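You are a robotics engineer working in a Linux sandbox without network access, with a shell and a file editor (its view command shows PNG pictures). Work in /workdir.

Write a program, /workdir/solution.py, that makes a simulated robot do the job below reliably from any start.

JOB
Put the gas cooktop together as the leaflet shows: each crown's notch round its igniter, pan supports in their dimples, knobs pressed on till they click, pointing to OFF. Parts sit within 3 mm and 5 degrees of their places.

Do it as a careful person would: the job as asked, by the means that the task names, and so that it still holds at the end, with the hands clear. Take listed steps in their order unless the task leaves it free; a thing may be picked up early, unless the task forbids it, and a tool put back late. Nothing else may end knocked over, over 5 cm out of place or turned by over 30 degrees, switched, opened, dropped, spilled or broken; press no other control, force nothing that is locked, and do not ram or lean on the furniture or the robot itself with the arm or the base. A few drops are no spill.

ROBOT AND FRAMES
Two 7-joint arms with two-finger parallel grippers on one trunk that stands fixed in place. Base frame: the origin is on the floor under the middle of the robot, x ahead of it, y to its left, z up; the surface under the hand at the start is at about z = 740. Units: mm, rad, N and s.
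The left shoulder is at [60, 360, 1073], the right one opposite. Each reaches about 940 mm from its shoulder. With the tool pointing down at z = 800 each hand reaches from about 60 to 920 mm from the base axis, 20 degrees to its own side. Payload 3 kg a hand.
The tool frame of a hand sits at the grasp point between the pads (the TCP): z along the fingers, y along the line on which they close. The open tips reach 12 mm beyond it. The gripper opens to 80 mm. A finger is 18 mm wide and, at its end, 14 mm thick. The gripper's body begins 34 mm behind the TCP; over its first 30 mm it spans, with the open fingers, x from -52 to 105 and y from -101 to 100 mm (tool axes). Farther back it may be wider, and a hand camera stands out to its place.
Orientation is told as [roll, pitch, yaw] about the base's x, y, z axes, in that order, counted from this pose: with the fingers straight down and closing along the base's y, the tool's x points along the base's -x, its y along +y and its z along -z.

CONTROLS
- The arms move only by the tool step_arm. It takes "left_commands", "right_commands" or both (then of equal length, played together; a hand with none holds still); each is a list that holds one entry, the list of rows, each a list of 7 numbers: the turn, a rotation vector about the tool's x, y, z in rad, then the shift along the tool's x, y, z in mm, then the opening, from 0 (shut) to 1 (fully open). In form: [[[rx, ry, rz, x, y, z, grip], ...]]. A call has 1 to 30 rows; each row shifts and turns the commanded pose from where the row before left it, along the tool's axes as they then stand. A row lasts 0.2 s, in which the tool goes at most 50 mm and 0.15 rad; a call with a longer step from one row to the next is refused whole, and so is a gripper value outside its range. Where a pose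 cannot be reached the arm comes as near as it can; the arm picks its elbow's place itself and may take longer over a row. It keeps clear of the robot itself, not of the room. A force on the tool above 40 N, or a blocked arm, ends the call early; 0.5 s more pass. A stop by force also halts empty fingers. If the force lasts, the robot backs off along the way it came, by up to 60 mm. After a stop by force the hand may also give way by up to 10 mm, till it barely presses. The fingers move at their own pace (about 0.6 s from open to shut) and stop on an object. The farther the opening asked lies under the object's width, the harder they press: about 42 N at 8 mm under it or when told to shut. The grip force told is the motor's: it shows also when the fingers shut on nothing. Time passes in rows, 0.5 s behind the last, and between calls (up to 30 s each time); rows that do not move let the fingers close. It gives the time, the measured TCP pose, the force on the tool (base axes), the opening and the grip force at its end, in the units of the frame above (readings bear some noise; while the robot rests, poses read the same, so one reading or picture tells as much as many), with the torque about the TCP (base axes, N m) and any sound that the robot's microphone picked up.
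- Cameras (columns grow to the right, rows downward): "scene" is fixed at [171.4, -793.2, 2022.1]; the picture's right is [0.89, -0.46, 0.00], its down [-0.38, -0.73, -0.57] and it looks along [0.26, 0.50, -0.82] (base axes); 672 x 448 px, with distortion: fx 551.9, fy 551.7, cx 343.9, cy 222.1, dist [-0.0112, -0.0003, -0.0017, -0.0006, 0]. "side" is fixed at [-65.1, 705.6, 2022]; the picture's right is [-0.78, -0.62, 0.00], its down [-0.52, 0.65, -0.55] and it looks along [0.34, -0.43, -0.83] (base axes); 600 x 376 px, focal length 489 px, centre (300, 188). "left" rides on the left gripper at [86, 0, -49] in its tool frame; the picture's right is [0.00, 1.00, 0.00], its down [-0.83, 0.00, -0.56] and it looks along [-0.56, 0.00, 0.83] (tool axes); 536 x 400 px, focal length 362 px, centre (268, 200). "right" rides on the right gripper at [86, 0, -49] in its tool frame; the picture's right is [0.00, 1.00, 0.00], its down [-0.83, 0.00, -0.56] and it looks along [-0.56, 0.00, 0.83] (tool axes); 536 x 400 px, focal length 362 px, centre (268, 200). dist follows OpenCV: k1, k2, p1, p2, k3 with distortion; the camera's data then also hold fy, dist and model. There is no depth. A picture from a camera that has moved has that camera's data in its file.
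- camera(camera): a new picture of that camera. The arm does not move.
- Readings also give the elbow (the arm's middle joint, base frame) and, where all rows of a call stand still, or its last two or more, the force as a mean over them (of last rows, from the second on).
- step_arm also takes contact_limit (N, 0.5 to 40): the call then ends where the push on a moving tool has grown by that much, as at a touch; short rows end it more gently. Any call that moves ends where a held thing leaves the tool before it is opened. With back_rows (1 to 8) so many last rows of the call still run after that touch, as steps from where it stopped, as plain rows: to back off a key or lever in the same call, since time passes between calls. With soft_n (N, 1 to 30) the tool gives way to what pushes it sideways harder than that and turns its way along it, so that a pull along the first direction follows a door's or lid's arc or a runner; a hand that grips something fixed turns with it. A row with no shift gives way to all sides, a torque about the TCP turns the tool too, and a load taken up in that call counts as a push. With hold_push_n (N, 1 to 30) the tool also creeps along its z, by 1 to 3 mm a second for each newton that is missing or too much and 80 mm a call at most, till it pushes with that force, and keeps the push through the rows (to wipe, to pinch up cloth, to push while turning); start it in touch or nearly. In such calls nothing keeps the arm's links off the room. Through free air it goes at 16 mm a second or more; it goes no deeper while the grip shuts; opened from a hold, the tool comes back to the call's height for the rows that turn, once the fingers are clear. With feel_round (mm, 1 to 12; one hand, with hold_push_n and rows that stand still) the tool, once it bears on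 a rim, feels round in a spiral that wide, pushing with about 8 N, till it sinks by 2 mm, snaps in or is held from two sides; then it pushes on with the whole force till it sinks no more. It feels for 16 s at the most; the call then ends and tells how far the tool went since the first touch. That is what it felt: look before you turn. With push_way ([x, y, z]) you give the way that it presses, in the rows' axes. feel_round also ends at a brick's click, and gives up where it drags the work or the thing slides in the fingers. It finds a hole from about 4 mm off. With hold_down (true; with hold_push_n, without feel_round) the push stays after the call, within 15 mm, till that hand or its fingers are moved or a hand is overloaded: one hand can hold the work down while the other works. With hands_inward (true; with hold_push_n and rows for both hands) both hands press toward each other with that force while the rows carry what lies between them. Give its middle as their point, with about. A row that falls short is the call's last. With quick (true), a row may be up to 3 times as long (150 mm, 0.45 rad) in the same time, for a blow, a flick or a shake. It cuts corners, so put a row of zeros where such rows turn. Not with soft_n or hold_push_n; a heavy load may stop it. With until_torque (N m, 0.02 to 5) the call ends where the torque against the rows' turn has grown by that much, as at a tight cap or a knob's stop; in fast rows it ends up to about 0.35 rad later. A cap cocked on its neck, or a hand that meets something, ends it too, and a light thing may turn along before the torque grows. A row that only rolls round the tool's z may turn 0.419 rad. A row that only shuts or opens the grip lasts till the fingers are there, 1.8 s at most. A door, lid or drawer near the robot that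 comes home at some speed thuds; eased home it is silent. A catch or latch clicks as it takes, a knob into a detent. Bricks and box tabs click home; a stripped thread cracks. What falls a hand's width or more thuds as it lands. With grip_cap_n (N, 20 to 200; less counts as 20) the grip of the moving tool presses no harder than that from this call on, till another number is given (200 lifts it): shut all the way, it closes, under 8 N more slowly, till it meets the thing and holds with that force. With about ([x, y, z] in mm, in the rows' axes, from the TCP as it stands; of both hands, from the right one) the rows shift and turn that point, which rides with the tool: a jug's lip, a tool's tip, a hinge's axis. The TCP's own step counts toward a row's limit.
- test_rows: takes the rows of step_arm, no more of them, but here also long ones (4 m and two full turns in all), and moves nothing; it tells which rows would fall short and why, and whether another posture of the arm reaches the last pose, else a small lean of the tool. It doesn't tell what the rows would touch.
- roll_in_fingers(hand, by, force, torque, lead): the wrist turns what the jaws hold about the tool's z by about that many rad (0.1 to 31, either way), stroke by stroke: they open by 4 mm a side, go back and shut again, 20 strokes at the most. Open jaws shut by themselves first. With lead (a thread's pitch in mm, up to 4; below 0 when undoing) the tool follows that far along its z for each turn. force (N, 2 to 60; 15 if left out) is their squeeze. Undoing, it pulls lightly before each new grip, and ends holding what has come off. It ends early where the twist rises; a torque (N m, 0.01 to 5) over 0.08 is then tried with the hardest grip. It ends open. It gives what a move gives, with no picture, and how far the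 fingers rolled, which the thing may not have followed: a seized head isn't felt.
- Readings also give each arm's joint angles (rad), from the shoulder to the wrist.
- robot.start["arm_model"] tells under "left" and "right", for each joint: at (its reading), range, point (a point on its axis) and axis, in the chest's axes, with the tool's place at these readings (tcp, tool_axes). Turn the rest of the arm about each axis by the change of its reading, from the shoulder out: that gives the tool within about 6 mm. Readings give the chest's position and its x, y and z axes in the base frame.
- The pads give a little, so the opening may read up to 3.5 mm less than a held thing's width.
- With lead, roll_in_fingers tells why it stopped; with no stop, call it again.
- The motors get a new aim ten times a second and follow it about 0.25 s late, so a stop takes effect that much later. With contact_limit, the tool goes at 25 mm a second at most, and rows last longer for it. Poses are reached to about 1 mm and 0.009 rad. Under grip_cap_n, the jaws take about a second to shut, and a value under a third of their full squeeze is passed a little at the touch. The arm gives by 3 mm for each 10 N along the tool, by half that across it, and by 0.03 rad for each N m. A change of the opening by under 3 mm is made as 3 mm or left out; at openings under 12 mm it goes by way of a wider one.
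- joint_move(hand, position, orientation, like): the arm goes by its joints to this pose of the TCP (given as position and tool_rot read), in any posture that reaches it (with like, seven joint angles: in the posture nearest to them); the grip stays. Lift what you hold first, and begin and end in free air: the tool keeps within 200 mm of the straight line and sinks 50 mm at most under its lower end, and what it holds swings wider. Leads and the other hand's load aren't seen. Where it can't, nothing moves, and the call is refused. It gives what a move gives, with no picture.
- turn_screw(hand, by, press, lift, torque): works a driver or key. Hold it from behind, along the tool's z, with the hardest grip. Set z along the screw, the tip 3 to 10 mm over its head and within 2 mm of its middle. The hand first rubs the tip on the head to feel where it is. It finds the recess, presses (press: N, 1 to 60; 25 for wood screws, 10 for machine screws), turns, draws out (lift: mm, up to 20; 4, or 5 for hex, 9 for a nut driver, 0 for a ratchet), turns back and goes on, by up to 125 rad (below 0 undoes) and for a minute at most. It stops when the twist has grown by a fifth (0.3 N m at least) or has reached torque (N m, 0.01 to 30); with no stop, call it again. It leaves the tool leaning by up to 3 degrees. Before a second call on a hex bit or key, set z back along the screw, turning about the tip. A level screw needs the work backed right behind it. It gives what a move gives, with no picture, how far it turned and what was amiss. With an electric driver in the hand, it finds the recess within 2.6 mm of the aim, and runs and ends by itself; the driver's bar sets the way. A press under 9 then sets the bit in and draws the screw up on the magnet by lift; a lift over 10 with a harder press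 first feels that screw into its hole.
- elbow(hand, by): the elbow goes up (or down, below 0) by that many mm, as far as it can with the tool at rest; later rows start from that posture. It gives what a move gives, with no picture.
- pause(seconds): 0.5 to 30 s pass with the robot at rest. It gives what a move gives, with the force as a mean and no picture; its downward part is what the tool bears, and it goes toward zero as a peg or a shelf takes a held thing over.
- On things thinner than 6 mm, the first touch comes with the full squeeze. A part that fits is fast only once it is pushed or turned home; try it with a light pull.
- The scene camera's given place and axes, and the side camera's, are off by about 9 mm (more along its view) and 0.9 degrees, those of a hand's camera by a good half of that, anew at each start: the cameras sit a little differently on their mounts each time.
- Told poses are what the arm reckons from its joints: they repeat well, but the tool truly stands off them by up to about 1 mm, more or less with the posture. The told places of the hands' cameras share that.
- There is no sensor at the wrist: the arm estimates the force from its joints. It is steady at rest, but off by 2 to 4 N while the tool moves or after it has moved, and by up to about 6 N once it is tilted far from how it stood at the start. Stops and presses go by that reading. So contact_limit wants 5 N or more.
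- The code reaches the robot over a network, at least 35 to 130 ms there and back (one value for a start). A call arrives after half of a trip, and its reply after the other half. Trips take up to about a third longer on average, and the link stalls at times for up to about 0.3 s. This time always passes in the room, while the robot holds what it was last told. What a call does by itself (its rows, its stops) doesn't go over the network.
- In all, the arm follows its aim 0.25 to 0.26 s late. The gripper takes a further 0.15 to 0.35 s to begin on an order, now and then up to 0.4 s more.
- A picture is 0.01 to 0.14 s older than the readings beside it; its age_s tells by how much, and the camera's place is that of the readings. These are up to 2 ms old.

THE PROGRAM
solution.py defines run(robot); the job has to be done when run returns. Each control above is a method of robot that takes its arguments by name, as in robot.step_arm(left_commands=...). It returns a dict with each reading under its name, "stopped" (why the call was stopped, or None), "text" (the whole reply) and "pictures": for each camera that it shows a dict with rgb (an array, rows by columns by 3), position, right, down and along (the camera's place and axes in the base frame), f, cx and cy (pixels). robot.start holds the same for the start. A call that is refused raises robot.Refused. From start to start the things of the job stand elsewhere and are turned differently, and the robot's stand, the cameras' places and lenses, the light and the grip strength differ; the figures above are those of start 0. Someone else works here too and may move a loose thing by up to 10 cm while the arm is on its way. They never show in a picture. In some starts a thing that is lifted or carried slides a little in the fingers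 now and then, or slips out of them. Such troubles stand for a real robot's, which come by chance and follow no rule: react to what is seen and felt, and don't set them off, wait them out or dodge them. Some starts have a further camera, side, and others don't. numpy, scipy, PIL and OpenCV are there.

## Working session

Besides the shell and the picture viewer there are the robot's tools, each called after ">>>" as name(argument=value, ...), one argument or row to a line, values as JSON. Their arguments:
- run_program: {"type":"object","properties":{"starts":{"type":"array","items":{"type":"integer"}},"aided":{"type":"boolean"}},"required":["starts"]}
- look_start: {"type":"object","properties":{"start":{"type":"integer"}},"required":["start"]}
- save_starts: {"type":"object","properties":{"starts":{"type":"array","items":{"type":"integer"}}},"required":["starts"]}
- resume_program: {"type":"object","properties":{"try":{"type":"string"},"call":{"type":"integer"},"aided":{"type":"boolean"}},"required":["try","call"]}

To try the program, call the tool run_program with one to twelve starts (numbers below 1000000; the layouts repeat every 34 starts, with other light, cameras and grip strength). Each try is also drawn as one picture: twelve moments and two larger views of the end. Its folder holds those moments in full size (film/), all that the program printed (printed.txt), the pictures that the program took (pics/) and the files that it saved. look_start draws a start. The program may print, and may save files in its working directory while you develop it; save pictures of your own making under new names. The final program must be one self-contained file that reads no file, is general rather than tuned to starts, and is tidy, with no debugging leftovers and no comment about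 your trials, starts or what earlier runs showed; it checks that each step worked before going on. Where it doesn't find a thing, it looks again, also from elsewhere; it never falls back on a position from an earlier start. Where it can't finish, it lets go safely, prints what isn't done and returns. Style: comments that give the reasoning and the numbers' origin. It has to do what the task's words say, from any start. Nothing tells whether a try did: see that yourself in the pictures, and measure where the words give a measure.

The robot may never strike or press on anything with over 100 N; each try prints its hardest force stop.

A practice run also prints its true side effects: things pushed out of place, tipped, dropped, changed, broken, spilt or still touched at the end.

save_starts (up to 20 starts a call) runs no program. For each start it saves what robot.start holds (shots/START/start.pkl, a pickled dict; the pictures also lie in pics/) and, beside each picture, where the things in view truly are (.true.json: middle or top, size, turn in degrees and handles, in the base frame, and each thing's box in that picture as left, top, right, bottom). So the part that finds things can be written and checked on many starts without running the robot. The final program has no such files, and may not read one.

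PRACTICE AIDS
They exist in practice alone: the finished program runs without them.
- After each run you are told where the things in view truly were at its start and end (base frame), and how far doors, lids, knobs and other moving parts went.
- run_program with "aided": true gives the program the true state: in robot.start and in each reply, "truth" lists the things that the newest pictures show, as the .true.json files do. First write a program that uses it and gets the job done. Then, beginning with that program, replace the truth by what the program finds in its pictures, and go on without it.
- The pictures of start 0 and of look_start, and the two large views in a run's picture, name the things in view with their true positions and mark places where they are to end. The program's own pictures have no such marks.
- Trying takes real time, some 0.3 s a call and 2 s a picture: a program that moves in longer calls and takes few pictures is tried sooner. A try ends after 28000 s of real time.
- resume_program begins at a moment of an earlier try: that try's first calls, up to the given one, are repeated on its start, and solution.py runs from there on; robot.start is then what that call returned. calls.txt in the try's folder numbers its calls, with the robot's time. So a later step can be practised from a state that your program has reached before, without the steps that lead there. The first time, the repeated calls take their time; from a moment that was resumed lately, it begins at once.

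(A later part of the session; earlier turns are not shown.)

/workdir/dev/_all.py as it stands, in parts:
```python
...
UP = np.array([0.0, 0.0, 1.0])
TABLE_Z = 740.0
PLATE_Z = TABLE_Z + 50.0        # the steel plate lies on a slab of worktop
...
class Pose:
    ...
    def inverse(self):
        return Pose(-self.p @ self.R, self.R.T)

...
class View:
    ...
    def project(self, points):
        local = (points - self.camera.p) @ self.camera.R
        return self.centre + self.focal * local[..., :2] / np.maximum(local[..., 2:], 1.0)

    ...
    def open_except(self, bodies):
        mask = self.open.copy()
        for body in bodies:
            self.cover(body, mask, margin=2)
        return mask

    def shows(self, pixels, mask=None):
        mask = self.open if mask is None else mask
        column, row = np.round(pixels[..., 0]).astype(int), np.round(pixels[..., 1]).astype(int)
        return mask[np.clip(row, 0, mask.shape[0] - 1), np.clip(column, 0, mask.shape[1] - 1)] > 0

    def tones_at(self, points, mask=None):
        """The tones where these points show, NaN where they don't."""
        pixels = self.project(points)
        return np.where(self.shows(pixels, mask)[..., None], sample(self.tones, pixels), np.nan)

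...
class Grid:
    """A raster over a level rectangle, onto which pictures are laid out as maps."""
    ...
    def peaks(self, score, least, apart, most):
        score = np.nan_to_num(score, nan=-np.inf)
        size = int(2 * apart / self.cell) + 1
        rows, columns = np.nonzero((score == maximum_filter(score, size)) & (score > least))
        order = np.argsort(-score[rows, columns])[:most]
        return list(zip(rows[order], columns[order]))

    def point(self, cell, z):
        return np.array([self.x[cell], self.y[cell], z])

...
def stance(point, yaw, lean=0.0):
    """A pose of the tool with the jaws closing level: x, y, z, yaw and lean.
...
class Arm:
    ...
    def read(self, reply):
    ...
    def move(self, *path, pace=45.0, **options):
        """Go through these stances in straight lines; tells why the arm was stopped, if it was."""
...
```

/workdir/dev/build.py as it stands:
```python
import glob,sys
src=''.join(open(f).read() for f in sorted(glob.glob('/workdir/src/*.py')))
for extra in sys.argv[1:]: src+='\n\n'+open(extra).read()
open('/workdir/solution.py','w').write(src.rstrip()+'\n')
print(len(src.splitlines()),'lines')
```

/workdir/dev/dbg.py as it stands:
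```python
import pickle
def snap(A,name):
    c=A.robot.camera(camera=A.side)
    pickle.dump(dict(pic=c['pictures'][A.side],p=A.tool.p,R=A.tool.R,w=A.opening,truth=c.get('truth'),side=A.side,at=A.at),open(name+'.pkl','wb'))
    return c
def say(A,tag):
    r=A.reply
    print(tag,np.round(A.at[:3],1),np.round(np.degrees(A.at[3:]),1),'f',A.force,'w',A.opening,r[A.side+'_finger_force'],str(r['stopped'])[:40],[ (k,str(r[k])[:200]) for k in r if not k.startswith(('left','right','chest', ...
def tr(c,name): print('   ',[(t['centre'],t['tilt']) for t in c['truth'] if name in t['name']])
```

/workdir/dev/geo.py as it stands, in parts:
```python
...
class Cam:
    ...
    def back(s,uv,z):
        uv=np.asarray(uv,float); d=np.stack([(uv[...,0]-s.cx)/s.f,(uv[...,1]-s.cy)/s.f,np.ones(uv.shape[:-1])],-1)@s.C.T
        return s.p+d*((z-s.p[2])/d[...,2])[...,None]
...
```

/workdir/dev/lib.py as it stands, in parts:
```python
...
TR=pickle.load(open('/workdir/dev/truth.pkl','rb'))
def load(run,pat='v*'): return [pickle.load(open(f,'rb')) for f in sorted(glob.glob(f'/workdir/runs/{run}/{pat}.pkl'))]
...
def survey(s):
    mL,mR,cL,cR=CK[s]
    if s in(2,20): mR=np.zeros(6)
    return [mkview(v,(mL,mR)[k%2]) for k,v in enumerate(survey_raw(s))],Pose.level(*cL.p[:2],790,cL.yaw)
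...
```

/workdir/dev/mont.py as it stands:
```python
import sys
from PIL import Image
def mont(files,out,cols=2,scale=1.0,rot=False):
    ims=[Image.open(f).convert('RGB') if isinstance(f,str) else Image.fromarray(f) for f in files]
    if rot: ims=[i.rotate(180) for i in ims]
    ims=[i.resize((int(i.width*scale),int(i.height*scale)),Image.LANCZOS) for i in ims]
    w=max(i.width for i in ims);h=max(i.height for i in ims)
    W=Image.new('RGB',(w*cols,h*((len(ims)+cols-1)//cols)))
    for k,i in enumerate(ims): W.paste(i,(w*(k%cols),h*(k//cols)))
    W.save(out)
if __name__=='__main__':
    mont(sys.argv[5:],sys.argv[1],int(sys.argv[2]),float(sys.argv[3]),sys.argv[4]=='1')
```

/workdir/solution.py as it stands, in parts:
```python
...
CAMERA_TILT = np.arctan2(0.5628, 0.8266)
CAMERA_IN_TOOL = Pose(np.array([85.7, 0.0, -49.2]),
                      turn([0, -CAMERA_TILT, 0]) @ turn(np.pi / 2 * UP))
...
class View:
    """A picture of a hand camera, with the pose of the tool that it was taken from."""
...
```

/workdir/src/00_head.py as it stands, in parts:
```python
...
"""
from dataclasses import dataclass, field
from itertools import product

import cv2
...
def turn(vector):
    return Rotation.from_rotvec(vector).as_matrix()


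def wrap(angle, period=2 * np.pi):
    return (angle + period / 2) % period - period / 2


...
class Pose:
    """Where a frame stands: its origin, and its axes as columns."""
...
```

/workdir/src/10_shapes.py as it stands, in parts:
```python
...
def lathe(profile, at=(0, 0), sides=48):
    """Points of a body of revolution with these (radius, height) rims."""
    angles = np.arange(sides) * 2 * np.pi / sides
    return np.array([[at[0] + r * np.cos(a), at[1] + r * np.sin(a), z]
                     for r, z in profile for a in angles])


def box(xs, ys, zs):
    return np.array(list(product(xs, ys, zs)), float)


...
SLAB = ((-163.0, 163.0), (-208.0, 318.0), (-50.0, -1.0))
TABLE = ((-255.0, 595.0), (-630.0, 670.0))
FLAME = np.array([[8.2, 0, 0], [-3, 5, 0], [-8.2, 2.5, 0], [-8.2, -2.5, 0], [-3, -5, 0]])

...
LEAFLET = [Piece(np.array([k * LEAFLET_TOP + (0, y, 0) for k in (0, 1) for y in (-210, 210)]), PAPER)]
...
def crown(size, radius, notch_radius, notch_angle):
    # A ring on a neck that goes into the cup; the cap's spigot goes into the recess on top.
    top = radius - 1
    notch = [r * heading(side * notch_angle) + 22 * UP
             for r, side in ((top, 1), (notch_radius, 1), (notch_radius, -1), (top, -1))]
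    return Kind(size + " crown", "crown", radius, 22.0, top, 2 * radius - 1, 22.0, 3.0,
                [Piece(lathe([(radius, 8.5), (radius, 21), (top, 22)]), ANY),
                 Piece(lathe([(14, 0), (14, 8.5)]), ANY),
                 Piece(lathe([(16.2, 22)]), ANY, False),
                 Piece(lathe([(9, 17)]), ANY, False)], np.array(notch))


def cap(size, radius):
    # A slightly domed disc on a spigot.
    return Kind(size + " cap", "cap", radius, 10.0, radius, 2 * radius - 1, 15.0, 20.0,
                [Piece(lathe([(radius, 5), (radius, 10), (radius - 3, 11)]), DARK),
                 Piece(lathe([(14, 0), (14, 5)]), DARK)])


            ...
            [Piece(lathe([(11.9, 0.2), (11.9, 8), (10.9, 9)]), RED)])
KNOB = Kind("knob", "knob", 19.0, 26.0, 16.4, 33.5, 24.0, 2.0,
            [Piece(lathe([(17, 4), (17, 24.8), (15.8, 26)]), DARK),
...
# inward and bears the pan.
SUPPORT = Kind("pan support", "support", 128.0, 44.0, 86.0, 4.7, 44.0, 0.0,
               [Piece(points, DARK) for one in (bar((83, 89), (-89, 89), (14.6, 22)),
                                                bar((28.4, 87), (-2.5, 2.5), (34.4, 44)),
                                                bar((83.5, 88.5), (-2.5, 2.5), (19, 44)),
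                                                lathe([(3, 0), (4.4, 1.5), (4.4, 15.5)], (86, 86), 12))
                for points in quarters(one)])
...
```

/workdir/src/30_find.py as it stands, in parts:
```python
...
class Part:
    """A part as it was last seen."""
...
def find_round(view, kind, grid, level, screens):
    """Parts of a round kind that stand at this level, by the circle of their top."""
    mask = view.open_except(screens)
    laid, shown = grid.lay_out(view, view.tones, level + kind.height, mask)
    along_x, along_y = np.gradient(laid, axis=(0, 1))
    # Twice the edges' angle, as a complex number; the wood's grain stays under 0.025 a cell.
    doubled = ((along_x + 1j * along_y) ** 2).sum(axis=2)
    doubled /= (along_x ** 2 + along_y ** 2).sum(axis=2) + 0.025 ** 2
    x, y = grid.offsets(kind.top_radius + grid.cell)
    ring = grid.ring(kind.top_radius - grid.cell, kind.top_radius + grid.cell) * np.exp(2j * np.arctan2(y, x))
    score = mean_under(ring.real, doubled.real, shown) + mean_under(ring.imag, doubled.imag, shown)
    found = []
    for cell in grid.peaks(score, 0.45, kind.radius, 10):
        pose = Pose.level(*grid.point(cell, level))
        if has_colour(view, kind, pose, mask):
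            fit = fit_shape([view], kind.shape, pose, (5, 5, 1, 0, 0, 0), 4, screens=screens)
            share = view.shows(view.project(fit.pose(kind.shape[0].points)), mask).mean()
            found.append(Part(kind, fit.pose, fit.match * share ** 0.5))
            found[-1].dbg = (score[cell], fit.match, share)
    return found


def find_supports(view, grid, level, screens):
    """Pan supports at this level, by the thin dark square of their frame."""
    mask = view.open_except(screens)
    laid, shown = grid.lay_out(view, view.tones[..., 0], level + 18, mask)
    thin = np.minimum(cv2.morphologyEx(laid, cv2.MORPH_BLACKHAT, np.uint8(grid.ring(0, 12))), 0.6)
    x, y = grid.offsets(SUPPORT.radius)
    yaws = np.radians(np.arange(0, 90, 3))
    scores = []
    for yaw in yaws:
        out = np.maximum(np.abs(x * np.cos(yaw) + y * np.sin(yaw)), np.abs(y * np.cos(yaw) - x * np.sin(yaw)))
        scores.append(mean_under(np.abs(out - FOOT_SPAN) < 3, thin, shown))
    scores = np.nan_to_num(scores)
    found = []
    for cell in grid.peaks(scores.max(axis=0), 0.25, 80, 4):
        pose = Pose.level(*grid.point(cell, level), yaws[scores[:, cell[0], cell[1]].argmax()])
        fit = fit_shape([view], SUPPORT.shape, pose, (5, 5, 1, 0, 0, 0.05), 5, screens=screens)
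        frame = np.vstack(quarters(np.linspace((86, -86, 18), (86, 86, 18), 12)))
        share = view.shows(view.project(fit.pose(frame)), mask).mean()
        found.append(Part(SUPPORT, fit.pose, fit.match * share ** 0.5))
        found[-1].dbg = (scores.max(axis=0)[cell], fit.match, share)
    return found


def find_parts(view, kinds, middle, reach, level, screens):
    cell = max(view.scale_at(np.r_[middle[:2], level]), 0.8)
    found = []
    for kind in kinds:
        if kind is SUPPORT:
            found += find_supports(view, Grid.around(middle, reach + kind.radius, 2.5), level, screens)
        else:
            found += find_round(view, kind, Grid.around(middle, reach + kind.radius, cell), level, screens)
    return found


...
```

```bash
cd /workdir && cat >> src/30_find.py <<'E'
def find_carton(views, cooktop, screens):
    """Points on the top of the carton: where the room over the table is brown in every view."""
    grid = Grid(*TABLE, 10.0)
    feet = cooktop(np.dstack([grid.x, grid.y, np.full_like(grid.x, TABLE_Z - PLATE_Z)]))
    brown, other = 0, 0
    for view in views:
        mask = view.open_except(screens)
        wood = view.tones_at(feet, mask).reshape(-1, 3)
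        if np.isnan(wood).all():
            continue
        # Most of the table is bare, and card is about 0.25 redder and 0.4 less blue than that.
        wood = wood[wood[:, 0] > np.nanmedian(wood[:, 0])].mean(axis=0)
        for height in (5, CARTON_HEIGHT - 5):
            _, red, blue = (view.tones_at(feet + height * UP, mask) - wood).transpose(2, 0, 1)
            # Closing fills in the white label.
            card = cv2.morphologyEx(np.uint8(red - blue > 0.25), cv2.MORPH_CLOSE, np.ones((5, 5)))
            brown, other = brown + card, other + (~np.isnan(red) & (card == 0))
    solid = cv2.morphologyEx(np.uint8((brown >= 2) & (other == 0)), cv2.MORPH_OPEN, np.ones((5, 5)))
    return feet[cv2.dilate(solid, np.ones((3, 3))) > 0] + CARTON_HEIGHT * UP


E
sed -i 's/^TABLE = (.*/&\nCARTON_HEIGHT = 100.0/' src/10_shapes.py
cat > /tmp/a.py <<'E'
import sys; sys.path.insert(0,'/workdir/dev')
from lib import *
R=pickle.load(open('/tmp/r1.pkl','rb'))+pickle.load(open('/tmp/r2.pkl','rb'))
LF={r['s']:r['lf'] for r in R}; pickle.dump(LF,open('/workdir/dev/lf.pkl','wb'))
ims=[]; CT={}
for s in range(34):
    vs,ck=survey(s); screens=[ck(box(*SLAB)),LF[s](LEAFLET[0].points)]
    C=find_carton(vs,ck,screens); CT[s]=C
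    d=min(np.hypot(*(C[:,:2]-x['centre'][:2]).T).min() for x in TR[s] if x['name']!='leaflet') if len(C) else -1
    q=ck.inverse()(C) if len(C) else np.zeros((1,3))
    print(s,len(C),q.min(0)[:2].round(),q.max(0)[:2].round(),round(d),end=' | ' if s%2==0 else '\n')
    if s in (0,2,3,7,13,20,24,29):
        g=Grid((-330,760),(-720,800),4); P=ck(np.dstack([g.x,g.y,0*g.x-50])); im=np.zeros(g.x.shape+(3,)); best=np.full(g.x.shape,1e9)
        for v in vs:
            px=v.project(P).astype(np.float32); d=np.linalg.norm(P-v.camera.p,axis=2)+1e10*~v.shows(px); u=d<best; im[u]=cv2.remap(v.rgb,px,None,1)[u]; best=np.minimum(best,d)
        im=im.astype(np.uint8); pp=lambda x,y:(int((y+720)/4),int((x+330)/4))
        for c in q: im[pp(*c[:2])[::-1]]=(0,255,255)
        cv2.rectangle(im,pp(TABLE[0][0],TABLE[1][0]),pp(TABLE[0][1],TABLE[1][1]),(255,0,0)); ims.append(im)
pickle.dump(CT,open('/workdir/dev/ct.pkl','wb'))
mont(ims,'/workdir/v/a.png',4,1.2,True)
E
python /tmp/a.py 2>&1 | tail -20
```

```text
0 500 [385. 370.] [585. 640.] 169 | 1 593 [-255. -190.] [585. 660.] 153
2 463 [385. 370.] [585. 660.] 295 | 3 423 [-255.  370.] [585. 630.] 143
4 495 [385. 370.] [585. 630.] 212 | 5 508 [385. 370.] [585. 640.] 177
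6 518 [385. 370.] [585. 660.] 139 | 7 508 [385. 370.] [585. 640.] 174
8 507 [385. 370.] [585. 640.] 192 | 9 559 [-255.   70.] [585. 660.] 148
10 537 [385. 370.] [585. 660.] 167 | 11 469 [405. 370.] [585. 640.] 93
12 468 [-255.  370.] [585. 660.] 151 | 13 585 [ 385. -630.] [585. 660.] 201
14 464 [-255.  -40.] [585. 630.] 187 | 15 605 [ 385. -630.] [585. 660.] 151
16 563 [-255.  370.] [585. 640.] 167 | 17 540 [385. 370.] [585. 660.] 204
18 582 [-255.  380.] [585. 660.] 124 | 19 551 [-255.  370.] [585. 660.] 148
20 496 [385. 370.] [585. 660.] 161 | 21 538 [385. 370.] [585. 660.] 125
22 575 [-255.  370.] [585. 660.] 178 | 23 529 [385. 370.] [585. 640.] 246
24 303 [385. 370.] [585. 620.] 230 | 25 520 [385. 340.] [585. 660.] 73
26 639 [-255. -630.] [585. 660.] 140 | 27 525 [385. 370.] [585. 640.] 168
28 539 [385. 370.] [585. 660.] 170 | 29 88 [385. 550.] [485. 620.] 103
30 501 [385. 370.] [585. 660.] 146 | 31 510 [385. 370.] [585. 660.] 296
32 532 [ 235. -630.] [585. 660.] 90 | 33 527 [385. 370.] [585. 640.] 219
```

View /workdir/v/a.png

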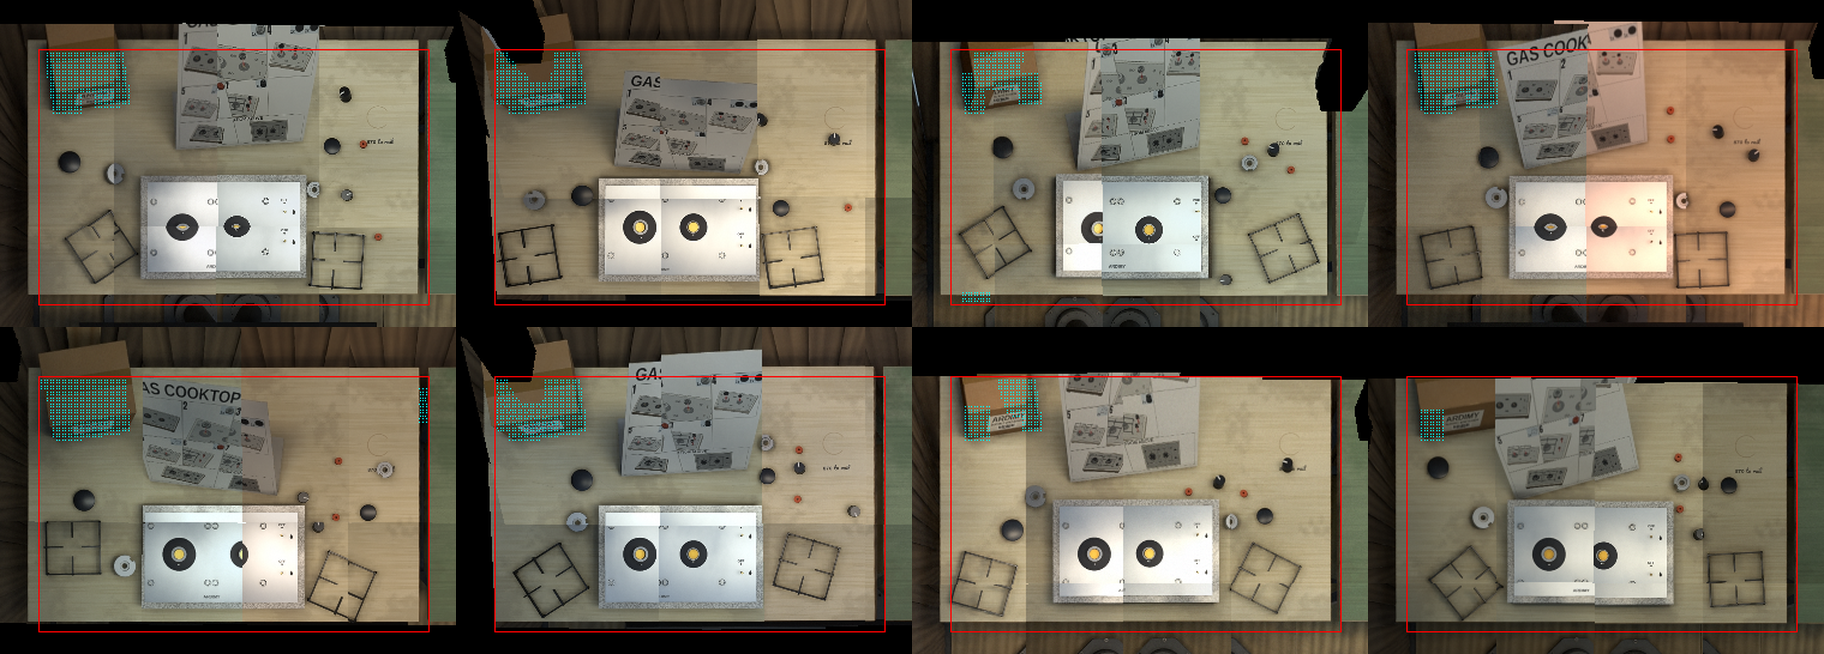

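```bash
cd /workdir && python - <<'E'
s=open('/workdir/src/30_find.py').read()
s=s[:s.index('def find_carton')]
s=s.replace('''            found.append(Part(kind, fit.pose, fit.match * share ** 0.5))
            found[-1].dbg = (score[cell], fit.match, share)
''','''            found.append(Part(kind, fit.pose, fit.match * share ** 0.5))
''').replace('''        found[-1].dbg = (scores.max(axis=0)[cell], fit.match, share)
''','')
s=s.replace('''    for cell in grid.peaks(score, 0.45, kind.radius, 10):''','''    # A perfect circle scores 1.57, a straight edge or a corner under 0.8.
    for cell in grid.peaks(score, 0.85, kind.radius, 8):''')
s=s.replace('''cell), level, screens)
    return found
''','''cell), level, screens)
    return [part for part in found if part.match > 0.5]
''')
open('/workdir/src/30_find.py','w').write(s)
s=open('/workdir/src/10_shapes.py').read()
s=s.replace('''TABLE = ((-255.0, 595.0), (-630.0, 670.0))
CARTON_HEIGHT = 100.0''','''# The slab is fixed to the table, which stands in a corner of the room with a carton at its back.
TABLE = ((-220.0, 630.0), (-595.0, 705.0))
CARTON = ((390.0, 630.0), (370.0, 650.0), (-50.0, 52.0))
WALLS = (670.0, 770.0)''')
open('/workdir/src/10_shapes.py','w').write(s)
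import pickle,numpy as np
st=pickle.load(open('/workdir/shots/1/start.pkl','rb'))
m=st['arm_model']['right']
print(m if len(str(m))<2500 else str(m)[:2500])
E
cat > dev/exp3.py <<'E'
def run(robot):
    A=Arm(robot,'right')
    A.move(stance([450,-360,900],0))
    def test(*path):
        rows=A.rows(path); 
        return robot.test_rows(right_commands=[[[float(v) for v in r]+[1.] for r in rows]])
    r=test(stance([500,-360,900],0)); print(r)
    r=test(stance([248,-282,900],0),stance([248,-282,756],0)); print(r)
    r=test(stance([880,-360,900],0),stance([880,-360,756],0)); print(r)
    r=test(stance([500,-360,900],-1.5),stance([500,-360,900],-3)); print(r)
    for yaw in (0,90,180,-90):
        for d in (200,240,280,320):
            y=np.radians(yaw)
            r=test(stance([450,-360,900],y/2),stance([450,-360,900],y),stance([60+d,-360,900],y),stance([60+d,-360,756],y)); print(yaw,d,r['text'][:160])
E
python dev/build.py dev/dbg.py dev/exp3.py
```

```text
{'at': [0.15341, -0.17261, 0.0925, 2.20453, 0.0171, 1.11038, 0.23475], 'range': [[-2.86234, 2.86234], [-1.72788, 1.72788], [-2.86234, 2.86234], [0.10472, 3.03687], [-2.86234, 2.86234], [-0.57596, 3.12414], [-3.64774, 2.07694]], 'point': [[60.0, -360.0, 0.0], [60.0, -360.0, 0.0], [6.4, -368.3, 311.3], [85.2, -348.4, 325.4], [454.7, -257.7, 228.2], [454.7, -257.7, 228.2], [540.2, -237.1, 121.1]], 'axis': [[0.0, 0.0, 1.0], [-0.1529, 0.9882, 0.0], [-0.1698, -0.0263, 0.9851], [-0.2422, 0.9701, -0.0159], [0.8703, 0.21, -0.4455], [-0.2348, 0.972, -0.0005], [-0.0012, -0.0008, -1.0]], 'slides': [False, False, False, False, False, False, False], 'tcp': [540.0, -237.2, 21.1], 'tool_axes': [[-1.0, -0.0022, 0.0012], [-0.0022, 1.0, -0.0008], [-0.0012, -0.0008, -1.0]]}
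735 lines
```

>>> run_program(
  starts=[4],
  aided=true,
)

```text
start 4: the program ran to its end; ended at 3 s after 21 calls; force stops 0; side effects: none; picture: runs/014_start4/film.png
truly, at the start (base frame, mm): large burner crown middle [527.0, 338.0, 751.0], turned 171.0 degrees; large burner cap middle [576.0, 489.0, 746.0], turned 166.0 degrees; pan support middle [320.0, 410.0, 762.0], turned -101.0 degrees; spindle seal middle [608.0, -275.0, 744.0], turned -95.0 degrees; small burner crown middle [860.0, -353.0, 751.0], turned -155.0 degrees; small burner cap middle [248.0, -282.0, 746.0], turned -46.0 degrees; pan support middle [340.0, -476.0, 762.0], turned 55.0 degrees; spindle seal middle [459.0, -310.0, 744.0], turned 180.0 degrees; cooktop knob middle [719.0, -204.0, 753.0], turned -16.0 degrees; cooktop knob middle [660.0, -341.0, 753.0], turned -14.0 degrees; leaflet middle [745.0, 67.0, 873.0], turned -97.0 degrees
truly, at the end (base frame, mm): large burner crown middle [527.0, 338.0, 751.0], turned 171.0 degrees; large burner cap middle [576.0, 489.0, 746.0], turned 166.0 degrees; pan support middle [320.0, 410.0, 762.0], turned -101.0 degrees; spindle seal middle [608.0, -275.0, 744.0], turned -95.0 degrees; small burner crown middle [860.0, -353.0, 751.0], turned -155.0 degrees; small burner cap middle [248.0, -282.0, 746.0], turned -46.0 degrees; pan support middle [340.0, -476.0, 762.0], turned 55.0 degrees; spindle seal middle [459.0, -310.0, 744.0], turned 180.0 degrees; cooktop knob middle [719.0, -204.0, 753.0], turned -16.0 degrees; cooktop knob middle [660.0, -341.0, 753.0], turned -14.0 degrees; leaflet middle [745.0, 67.0, 873.0], turned -97.0 degrees
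aw': -46.0, 'tilt': 0, 'foot_top_z': [740.0, 752.0]}, {'name': 'pan support', 'centre': [340.0, -476.0, 762.0], 'size': [181.0, 181.0, 44.0], 'yaw': 55.0, 'tilt': 0, 'foot_top_z': [740.0, 784.0]}, {'name': 'spindle seal', 'centre': [459.0, -310.0, 744.0], 'size': [23.0, 24.0, 9.0], 'yaw': 180.0, 'tilt': 0, 'foot_top_z': [740.0, 749.0]}, {'name': 'cooktop knob', 'centre': [719.0, -204.0, 753.0], 'size': [38.0, 38.0, 26.0], 'yaw': -16.0, 'tilt': 0, 'foot_top_z': [740.0, 766.0]}, {'name': 'cooktop knob', 'centre': [660.0, -341.0, 753.0], 'size': [38.0, 38.0, 26.0], 'yaw': -14.0, 'tilt': 0, 'foot_top_z': [740.0, 766.0]}, {'name': 'leaflet', 'centre': [745.0, 67.0, 873.0], 'size': [420.0, 193.0, 265.0], 'yaw': -97.0, 'tilt': 0, 'foot_top_z': [740.0, 1005.0]}], 'pictures': {}}
0 200 right hand would fall short: row 3, 4 (row 3: joint 4 at its end (1 is at the shoulder); short by 57.0 mm and 0.0 rad; no clear posture reaches the last pose fr
0 240 right hand would fall short: row 3, 4 (row 3: joint 4 at its end (1 is at the shoulder); short by 16.0 mm and 0.0 rad; another posture of the arm reaches the la
0 280 every row is in reach
0 320 every row is in reach
90 200 right hand would fall short: row 3, 4 (row 3: joint 4 at its end (1 is at the shoulder); short by 57.0 mm and 0.0 rad; no clear posture reaches the last pose fr
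90 240 right hand would fall short: row 3, 4 (row 3: joint 4 at its end (1 is at the shoulder); short by 16.0 mm and 0.0 rad; another posture of the arm reaches the la
90 280 every row is in reach
90 320 every row is in reach
180 200 right hand would fall short: row 3, 4 (row 3: the arm would meet the robot's body; short by 73.0 mm and 0.0 rad; another posture of the arm reaches the last pos
180 240 right hand would fall short: row 3, 4 (row 3: the arm would meet the robot's body; short by 32.0 mm and 0.0 rad; another posture of the arm reaches the last pos
180 280 right hand would fall short: row 4 (row 4: the arm would meet the robot's body; short by 68.0 mm and 0.0 rad; another posture of the arm reaches the last pose)
180 320 every row is in reach
-90 200 right hand would fall short: row 3, 4 (row 3: joint 4 at its end (1 is at the shoulder); short by 57.0 mm and 0.0 rad; no clear posture reaches the last pose fr
-90 240 right hand would fall short: row 3, 4 (row 3: joint 4 at its end (1 is at the shoulder); short by 16.0 mm and 0.0 rad; another posture of the arm reaches the la
-90 280 every row is in reach
-90 320 every row is in reach
```

```bash
cd /workdir && cut -c1-700 runs/014_start4/printed.txt
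```

```text
{'stopped': None, 'text': 'every row is in reach', 'every row is in reach': '', 'truth': [{'name': 'large burner crown', 'centre': [527.0, 338.0, 751.0], 'size': [69.0, 69.0, 22.0], 'yaw': 171.0, 'tilt': 0, 'foot_top_z': [740.0, 762.0]}, {'name': 'large burner cap', 'centre': [576.0, 489.0, 746.0], 'size': [72.0, 72.0, 12.0], 'yaw': 166.0, 'tilt': 0, 'foot_top_z': [740.0, 752.0]}, {'name': 'pan support', 'centre': [320.0, 410.0, 762.0], 'size': [181.0, 181.0, 44.0], 'yaw': -101.0, 'tilt': 0, 'foot_top_z': [740.0, 784.0]}, {'name': 'spindle seal', 'centre': [608.0, -275.0, 744.0], 'size': [23.0, 24.0, 9.0], 'yaw': -95.0, 'tilt': 0, 'foot_top_z': [740.0, 749.0]}, {'name': 'small burner crown',
{'stopped': None, 'text': "right hand would fall short: row 1, 2 (row 1: the arm would meet the robot's body; short by 70.0 mm and 0.0 rad; another posture of the arm reaches the last pose)", 'right hand would fall short': "row 1, 2 (row 1: the arm would meet the robot's body; short by 70.0 mm and 0.0 rad; another posture of the arm reaches the last pose)", 'truth': [{'name': 'large burner crown', 'centre': [527.0, 338.0, 751.0], 'size': [69.0, 69.0, 22.0], 'yaw': 171.0, 'tilt': 0, 'foot_top_z': [740.0, 762.0]}, {'name': 'large burner cap', 'centre': [576.0, 489.0, 746.0], 'size': [72.0, 72.0, 12.0], 'yaw': 166.0, 'tilt': 0, 'foot_top_z': [740.0, 752.0]}, {'name': 'pan support', 'centre': [3
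{'stopped': None, 'text': 'right hand would fall short: row 1, 2 (row 1: the arm is stretched; short by 14.0 mm and 0.0 rad; no clear posture reaches the last pose from here; it does with the tool turned by [0.0, -0.524, 0.0] rad about the base axes)', 'right hand would fall short': 'row 1, 2 (row 1: the arm is stretched; short by 14.0 mm and 0.0 rad; no clear posture reaches the last pose from here; it does with the tool turned by [0.0, -0.524, 0.0] rad about the base axes)', 'truth': [{'name': 'large burner crown', 'centre': [527.0, 338.0, 751.0], 'size': [69.0, 69.0, 22.0], 'yaw': 171.0, 'tilt': 0, 'foot_top_z': [740.0, 762.0]}, {'name': 'large burner cap', 'centre': [576.0, 489.0, 746.0]
{'stopped': None, 'text': 'every row is in reach', 'every row is in reach': '', 'truth': [{'name': 'large burner crown', 'centre': [527.0, 338.0, 751.0], 'size': [69.0, 69.0, 22.0], 'yaw': 171.0, 'tilt': 0, 'foot_top_z': [740.0, 762.0]}, {'name': 'large burner cap', 'centre': [576.0, 489.0, 746.0], 'size': [72.0, 72.0, 12.0], 'yaw': 166.0, 'tilt': 0, 'foot_top_z': [740.0, 752.0]}, {'name': 'pan support', 'centre': [320.0, 410.0, 762.0], 'size': [181.0, 181.0, 44.0], 'yaw': -101.0, 'tilt': 0, 'foot_top_z': [740.0, 784.0]}, {'name': 'spindle seal', 'centre': [608.0, -275.0, 744.0], 'size': [23.0, 24.0, 9.0], 'yaw': -95.0, 'tilt': 0, 'foot_top_z': [740.0, 749.0]}, {'name': 'small burner crown',
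0 200 right hand would fall short: row 3, 4 (row 3: joint 4 at its end (1 is at the shoulder); short by 57.0 mm and 0.0 rad; no clear posture reaches the last pose fr
0 240 right hand would fall short: row 3, 4 (row 3: joint 4 at its end (1 is at the shoulder); short by 16.0 mm and 0.0 rad; another posture of the arm reaches the la
0 280 every row is in reach
0 320 every row is in reach
90 200 right hand would fall short: row 3, 4 (row 3: joint 4 at its end (1 is at the shoulder); short by 57.0 mm and 0.0 rad; no clear posture reaches the last pose fr
90 240 right hand would fall short: row 3, 4 (row 3: joint 4 at its end (1 is at the shoulder); short by 16.0 mm and 0.0 rad; another posture of the arm reaches the la
90 280 every row is in reach
90 320 every row is in reach
180 200 right hand would fall short: row 3, 4 (row 3: the arm would meet the robot's body; short by 73.0 mm and 0.0 rad; another posture of the arm reaches the last pos
180 240 right hand would fall short: row 3, 4 (row 3: the arm would meet the robot's body; short by 32.0 mm and 0.0 rad; another posture of the arm reaches the last pos
180 280 right hand would fall short: row 4 (row 4: the arm would meet the robot's body; short by 68.0 mm and 0.0 rad; another posture of the arm reaches the last pose)
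180 320 every row is in reach
-90 200 right hand would fall short: row 3, 4 (row 3: joint 4 at its end (1 is at the shoulder); short by 57.0 mm and 0.0 rad; no clear posture reaches the last pose fr
-90 240 right hand would fall short: row 3, 4 (row 3: joint 4 at its end (1 is at the shoulder); short by 16.0 mm and 0.0 rad; another posture of the arm reaches the la
-90 280 every row is in reach
-90 320 every row is in reach
```

```bash
cd /workdir
python - <<'E'
s=open('/workdir/src/10_shapes.py').read()
s=s.replace('2 * radius - 1, 22.0, 3.0,','2 * radius - 1, 20.5, 3.0,').replace('2 * radius - 1, 15.0, 20.0,','2 * radius - 1, 15.5, 20.0,').replace('33.5, 24.0, 2.0','33.5, 23.0, 2.0').replace('4.7, 44.0, 0.0','4.7, 46.5, 0.0')
open('/workdir/src/10_shapes.py','w').write(s)
E
cat > src/40_arm.py <<'E'
# ---------------------------------------------------------------------------- the arms

FULL_OPENING = 80.0
TOOL_DOWN = np.diag([-1.0, 1.0, -1.0])


class Setback(Exception):
    """A step didn't work; it may be tried again after a fresh look."""


def stance(point, yaw, lean=0.0):
    """A pose of the tool with the jaws closing level: x, y, z, yaw and lean.

    The camera looks toward the yaw, which is not wrapped since the wrist has end stops.
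    A positive lean points the fingers the same way and brings the camera underneath.
    """
    return np.r_[point, yaw, lean].astype(float)


def tool_pose(at):
    return Pose(at[:3], turn(at[3] * UP) @ turn([0, -at[4], 0]) @ TOOL_DOWN)


def stance_of(tool, near_yaw):
    _, pitch, yaw = Rotation.from_matrix(tool.R @ TOOL_DOWN).as_euler("xyz")
    return stance(tool.p, near_yaw + wrap(yaw - near_yaw), -pitch)


def camera_stance(camera, yaw, tilt):
    """The stance that puts the camera at this point, looking that far off the vertical."""
    at = stance((0, 0, 0), yaw, tilt - CAMERA_TILT)
    return stance(camera - tool_pose(at)(CAMERA_IN_TOOL.p), *at[3:])


def raised(at, by):
    return at + (0, 0, by, 0, 0)


def between(path, pace, turning=0.14):
    """Stances along a path, at most pace (mm) and turning (rad) apart, without the first one."""
    for start, end in zip(path, path[1:]):
        leg = end - start
        count = np.ceil(max(np.linalg.norm(leg[:3]) / pace, np.linalg.norm(leg[3:]) / turning, 1))
        yield from np.linspace(start, end, int(count) + 1)[1:]


class Arm:
    def __init__(self, robot, side):
        self.robot, self.side = robot, side
        self.outward = 1 if side == "left" else -1
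        self.shoulder = np.add(robot.start["chest position"], robot.start["arm_model"][side]["point"][1])
        self.mount = np.zeros(6)
        self.read(robot.start)
        self.grip = self.opening        # the opening asked for
        self.load = None                # the part in the fingers
        self.hold = None                # its pose in the tool frame

    def read(self, reply):
        self.tool = Pose(np.array(reply[self.side + "_position"], float),
                         Rotation.from_euler("xyz", reply[self.side + "_tool_rot"]).as_matrix() @ TOOL_DOWN)
        # With the tool downward, the joints that turn about the vertical add up to its yaw.
        joints = reply[self.side + "_joint angles"]
        self.at = stance_of(self.tool, joints[0] + joints[2] - joints[6])
        self.opening = reply[self.side + "_gripper_width"]
        self.heard = str(reply.get("heard", ""))

    def commands(self, stances):
        rows, last = [], self.tool
        for at in stances:
            step = last.inverse() * tool_pose(at)
            rows.append([*Rotation.from_matrix(step.R).as_rotvec(), *step.p,
                         np.clip(self.grip / FULL_OPENING, 0, 1)])
            last = tool_pose(at)
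        return {self.side + "_commands": [np.array(rows).tolist()]}

    def play(self, stances, **options):
        """One call through these stances; tells why it was stopped, if it was."""
        reply = self.robot.step_arm(**self.commands(stances), **options)
        self.read(reply)
        return reply["stopped"]

    def move(self, *path, pace=45.0, **options):
        """Go through these stances in straight lines; two still rows let the arm settle."""
        stances = list(between([self.at, *path], pace))
        stances += stances[-1:] * 2
        for chunk in np.array_split(stances, np.ceil(len(stances) / 30)):
            stopped = self.play(chunk, **options)
            if stopped:
                return stopped
            # The next chunk must begin within one row of where the arm is.
            if np.linalg.norm(self.at[:3] - chunk[-1][:3]) > 4 + (options.get("contact_limit") or 0) / 2:
                return "out of reach"
        return None

    def go(self, *path, **options):
        stopped = self.move(*path, **options)
        if stopped:
            raise Setback(f"the {self.side} arm was stopped: {stopped}")

    def can_follow(self, path):
        """Whether the robot itself finds the path within reach and clear of its own body."""
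        stances = list(between([self.at, *path], 400.0, 1.2))
        return "fall short" not in self.robot.test_rows(**self.commands(stances))["text"]

    def set_jaws(self, opening):
        self.grip = opening
        self.play([self.at] * 4)

    def look(self):
        picture = self.robot.camera(camera=self.side)["pictures"][self.side]
        return View(picture, self.tool.p, self.opening, self.mount)

    def wrist(self, at):
        """The wrist's middle lies 210 mm behind the TCP and 88 mm aside, toward the shoulder."""
        along = tool_pose(at).R[:, 2]
        behind = at[:3] - 210 * along
        aside = np.cross(along, np.cross(self.shoulder - behind, along))
        return behind + 88 * aside / np.linalg.norm(aside)

    def bearing(self, point):
        return np.arctan2(point[1] - self.shoulder[1], point[0] - self.shoulder[0])

    def strain(self, at):
        """0 for an easy stance, 1 at the edge of what the arm should be asked for.

        The wrist can be 173 to 719 mm from the shoulder, and the last joint turns 164 degrees
        either way from a middle that lies 45 degrees inward.
        """
        reach = np.linalg.norm(self.wrist(at) - self.shoulder)
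        twist = abs(np.degrees(at[3] - self.bearing(at)) + 45 * self.outward)
        return max((reach - 640) / 68, (260 - reach) / 75, (twist - 110) / 45, 0)

    def yaws_like(self, yaw, point):
        """The one way of reaching this yaw that lies nearest to the middle of the wrist's range."""
        middle = self.bearing(point) - np.radians(45) * self.outward
        return middle + wrap(yaw - middle)


E
cat > src/50_room.py <<'E'
# ---------------------------------------------------------------------------- keeping clear

MARGINS = (2.5, 5.0, 10.0, 17.5)


def skin(xs, ys, zs, spacing):
    """Points all over the faces of a box."""
    points = box(*[np.linspace(*span, int(abs(span[1] - span[0]) / spacing) + 2) for span in (xs, ys, zs)])
    return points[(np.isclose(points, points.min(axis=0)) | np.isclose(points, points.max(axis=0))).any(axis=1)]


# The hand in the tool frame: its body, which widens toward the flange, the plug on one side of
# it, the camera and its bracket on the other, and the last link with its handle.
HAND = np.vstack([skin((-22, 22), (-103, 103), (-34, -55), 7), skin((-32, 32), (-103, 103), (-55, -110), 14),
                  skin((-53, -22), (-17, 17), (-44, -82), 7), skin((72, 112), (-16, 16), (-46, -85), 7),
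                  skin((22, 72), (-16, 16), (-58, -85), 9), lathe([(70, -110), (90, -110), (90, -155)])])
BALL = lathe([(62 * np.sin(angle), -62 * np.cos(angle)) for angle in (0.2, 0.6, 1.0, 1.5)], sides=20)


@lru_cache
def hand_points(opening):
    inner = opening / 2
    finger = np.vstack([skin((-9, 9), (inner, inner + 15), (12.5, -5), 5),
                        skin((-11, 11), (inner + 8, inner + 21), (-5, -14), 6),
                        skin((-12, 12), (inner + 10, inner + 27), (-14, -34), 6)])
    return np.vstack([finger, finger * (1, -1, 1), HAND])


@lru_cache
def part_points(kind):
    if kind is SUPPORT:
        return np.vstack([skin(*zip(piece.points.min(axis=0), piece.points.max(axis=0)), 7)
                          for piece in kind.shape])
    return lathe([(radius, 0) for radius in np.linspace(2, kind.radius, 6)], sides=24)


def arm_points(arm, at, opening, load=None):
    """Points of the hand, of what it holds (in the tool frame), and of the wrist and forearm."""
    wrist = arm.wrist(at)
    # The elbow stands higher than the shoulder.
    forearm = arm.shoulder + 120 * UP - wrist
    balls = [BALL + wrist + along * forearm / np.linalg.norm(forearm) for along in (0, 80, 160)]
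    hand = hand_points(round(opening)) if load is None else np.vstack([hand_points(round(opening)), load])
    return np.vstack([tool_pose(at)(hand), *balls])


class Relief:
    """The heights of what stands on the table, grown by each of the margins.

    A hand that is clear of these heights is also clear all the way straight up.
    """
    CELL = 2.5
    CORNER = np.array([-100.0, -1100.0])

    def __init__(self, bodies):
        heights = np.zeros((640, 960), np.float32)
        for body in sorted(bodies, key=lambda points: points[:, 2].max()):
            hull = cv2.convexHull(np.round((body[:, :2] - self.CORNER) / self.CELL)[:, ::-1].astype(np.int32))
            cv2.fillConvexPoly(heights, hull, float(body[:, 2].max()))
        self.grown = {}
        for margin in MARGINS:
            size = 2 * round(margin / self.CELL) + 1
            disc = cv2.getStructuringElement(cv2.MORPH_ELLIPSE, (size, size))
            self.grown[margin] = cv2.dilate(heights, disc) + 0.7 * margin

    def shortfall(self, points, margin):
        """How far the points have to be raised to keep the margin; below zero if they do."""
        cells = np.round((points[:, :2] - self.CORNER) / self.CELL).astype(int)
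        heights = self.grown[margin]
        return (heights[tuple(np.clip(cells, 0, np.subtract(heights.shape, 1)).T)] - points[:, 2]).max()

    def clearance(self, points):
        return max((margin for margin in MARGINS if self.shortfall(points, margin) <= 0), default=0.0)


def stance_cost(arm, at, opening, relief, load=None):
    """How awkward a stance is, counting the way straight down to it; infinite if it won't do."""
    strain = max(arm.strain(at), arm.strain(raised(at, 80)))
    if strain > 1:
        return np.inf
    # With the hand leaning, the camera or the plug comes down toward the table.
    if tool_pose(at)(HAND)[:, 2].min() < TABLE_Z + 6:
        return np.inf
    clearance = relief.clearance(arm_points(arm, at, opening, load))
    if not clearance:
        return np.inf
    across = max(0, -arm.outward * at[1]) / 300
    return 20 / clearance + 2 * strain ** 2 + 5 * abs(at[4]) + across + 0.1 * abs(at[3] - arm.bearing(at))


def routes(arm, goal, relief, lowest):
    """Ways to the goal, the best first: straight up, across on one level, straight down.

    The way across may draw back toward the robot at either end, to pass round the leaflet,
    and the hand turns between those two points.
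    """
    load = None if arm.load is None else arm.hold(part_points(arm.load.kind))
    opening = max(arm.grip, arm.opening)
    found = []
    shifts = [(0, 0), (-70, 0), (-150, 0), (-250, 0), (0, 90 * arm.outward), (100, 0)]
    for first, last in product(shifts, repeat=2):
        flat = [arm.at, arm.at + (*first, 0, 0, 0), goal + (*last, 0, 0, 0), goal]
        flat = [np.r_[at[:2], 0, at[3:]] for at in flat]
        steps = [flat[0], *between(flat, 15.0, 0.12)]
        # Near its ends the way may be as tight as the ends are.
        away = [min(np.linalg.norm((at - end) * (1, 1, 0, 100, 100)) for end in (flat[0], flat[-1])) for at in steps]
        margins = [MARGINS[int(min(distance / 15, 3))] for distance in away]
        level = max(lowest, *(relief.shortfall(arm_points(arm, raised(at, lowest), opening, load), margin) + lowest
                              for at, margin in zip(steps, margins)))
        heights = np.maximum(level, np.linspace(min(arm.at[2], level + 150), goal[2], 2))
        path = [raised(at, height) for at, height in zip(flat, np.repeat(heights, 2))] + [goal]
        if max(arm.strain(at) for at in between(path, 40.0, 0.3)) <= max(1.1, arm.strain(arm.at)):
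            found.append((4 * level + np.abs(first).sum() + np.abs(last).sum(), path))
            if level == lowest:
                break
    return [path for _, path in sorted(found, key=lambda entry: entry[0])]


E
python - <<'E'
s=open('/workdir/src/00_head.py').read()
s=s.replace("from dataclasses import dataclass, field\n","from dataclasses import dataclass\nfrom functools import lru_cache\n")
open('/workdir/src/00_head.py','w').write(s)
E
python - <<'E'
import sys; sys.path.insert(0,'/workdir/dev')
from lib import *
for n in ('g7','h0','h1'):
    v=load('012_start1',n)[0]; print(n,v['p'],[t['centre'] for t in v['truth'] if 'seal' in t['name']])
print(len(HAND),len(hand_points(40)),len(part_points(SUPPORT)))
E
```

```text
g7 [ 611.  -178.7  900. ] [[611.0, -178.0, 813.0], [573.0, -300.0, 744.0]]
h0 [ 572.6 -300.1  814.1] [[611.0, -178.0, 813.0], [523.0, -285.0, 744.0]]
h1 [ 573.5 -299.9  754.4] [[611.0, -178.0, 813.0], [486.0, -273.0, 744.0]]
1670 2166 1104
```

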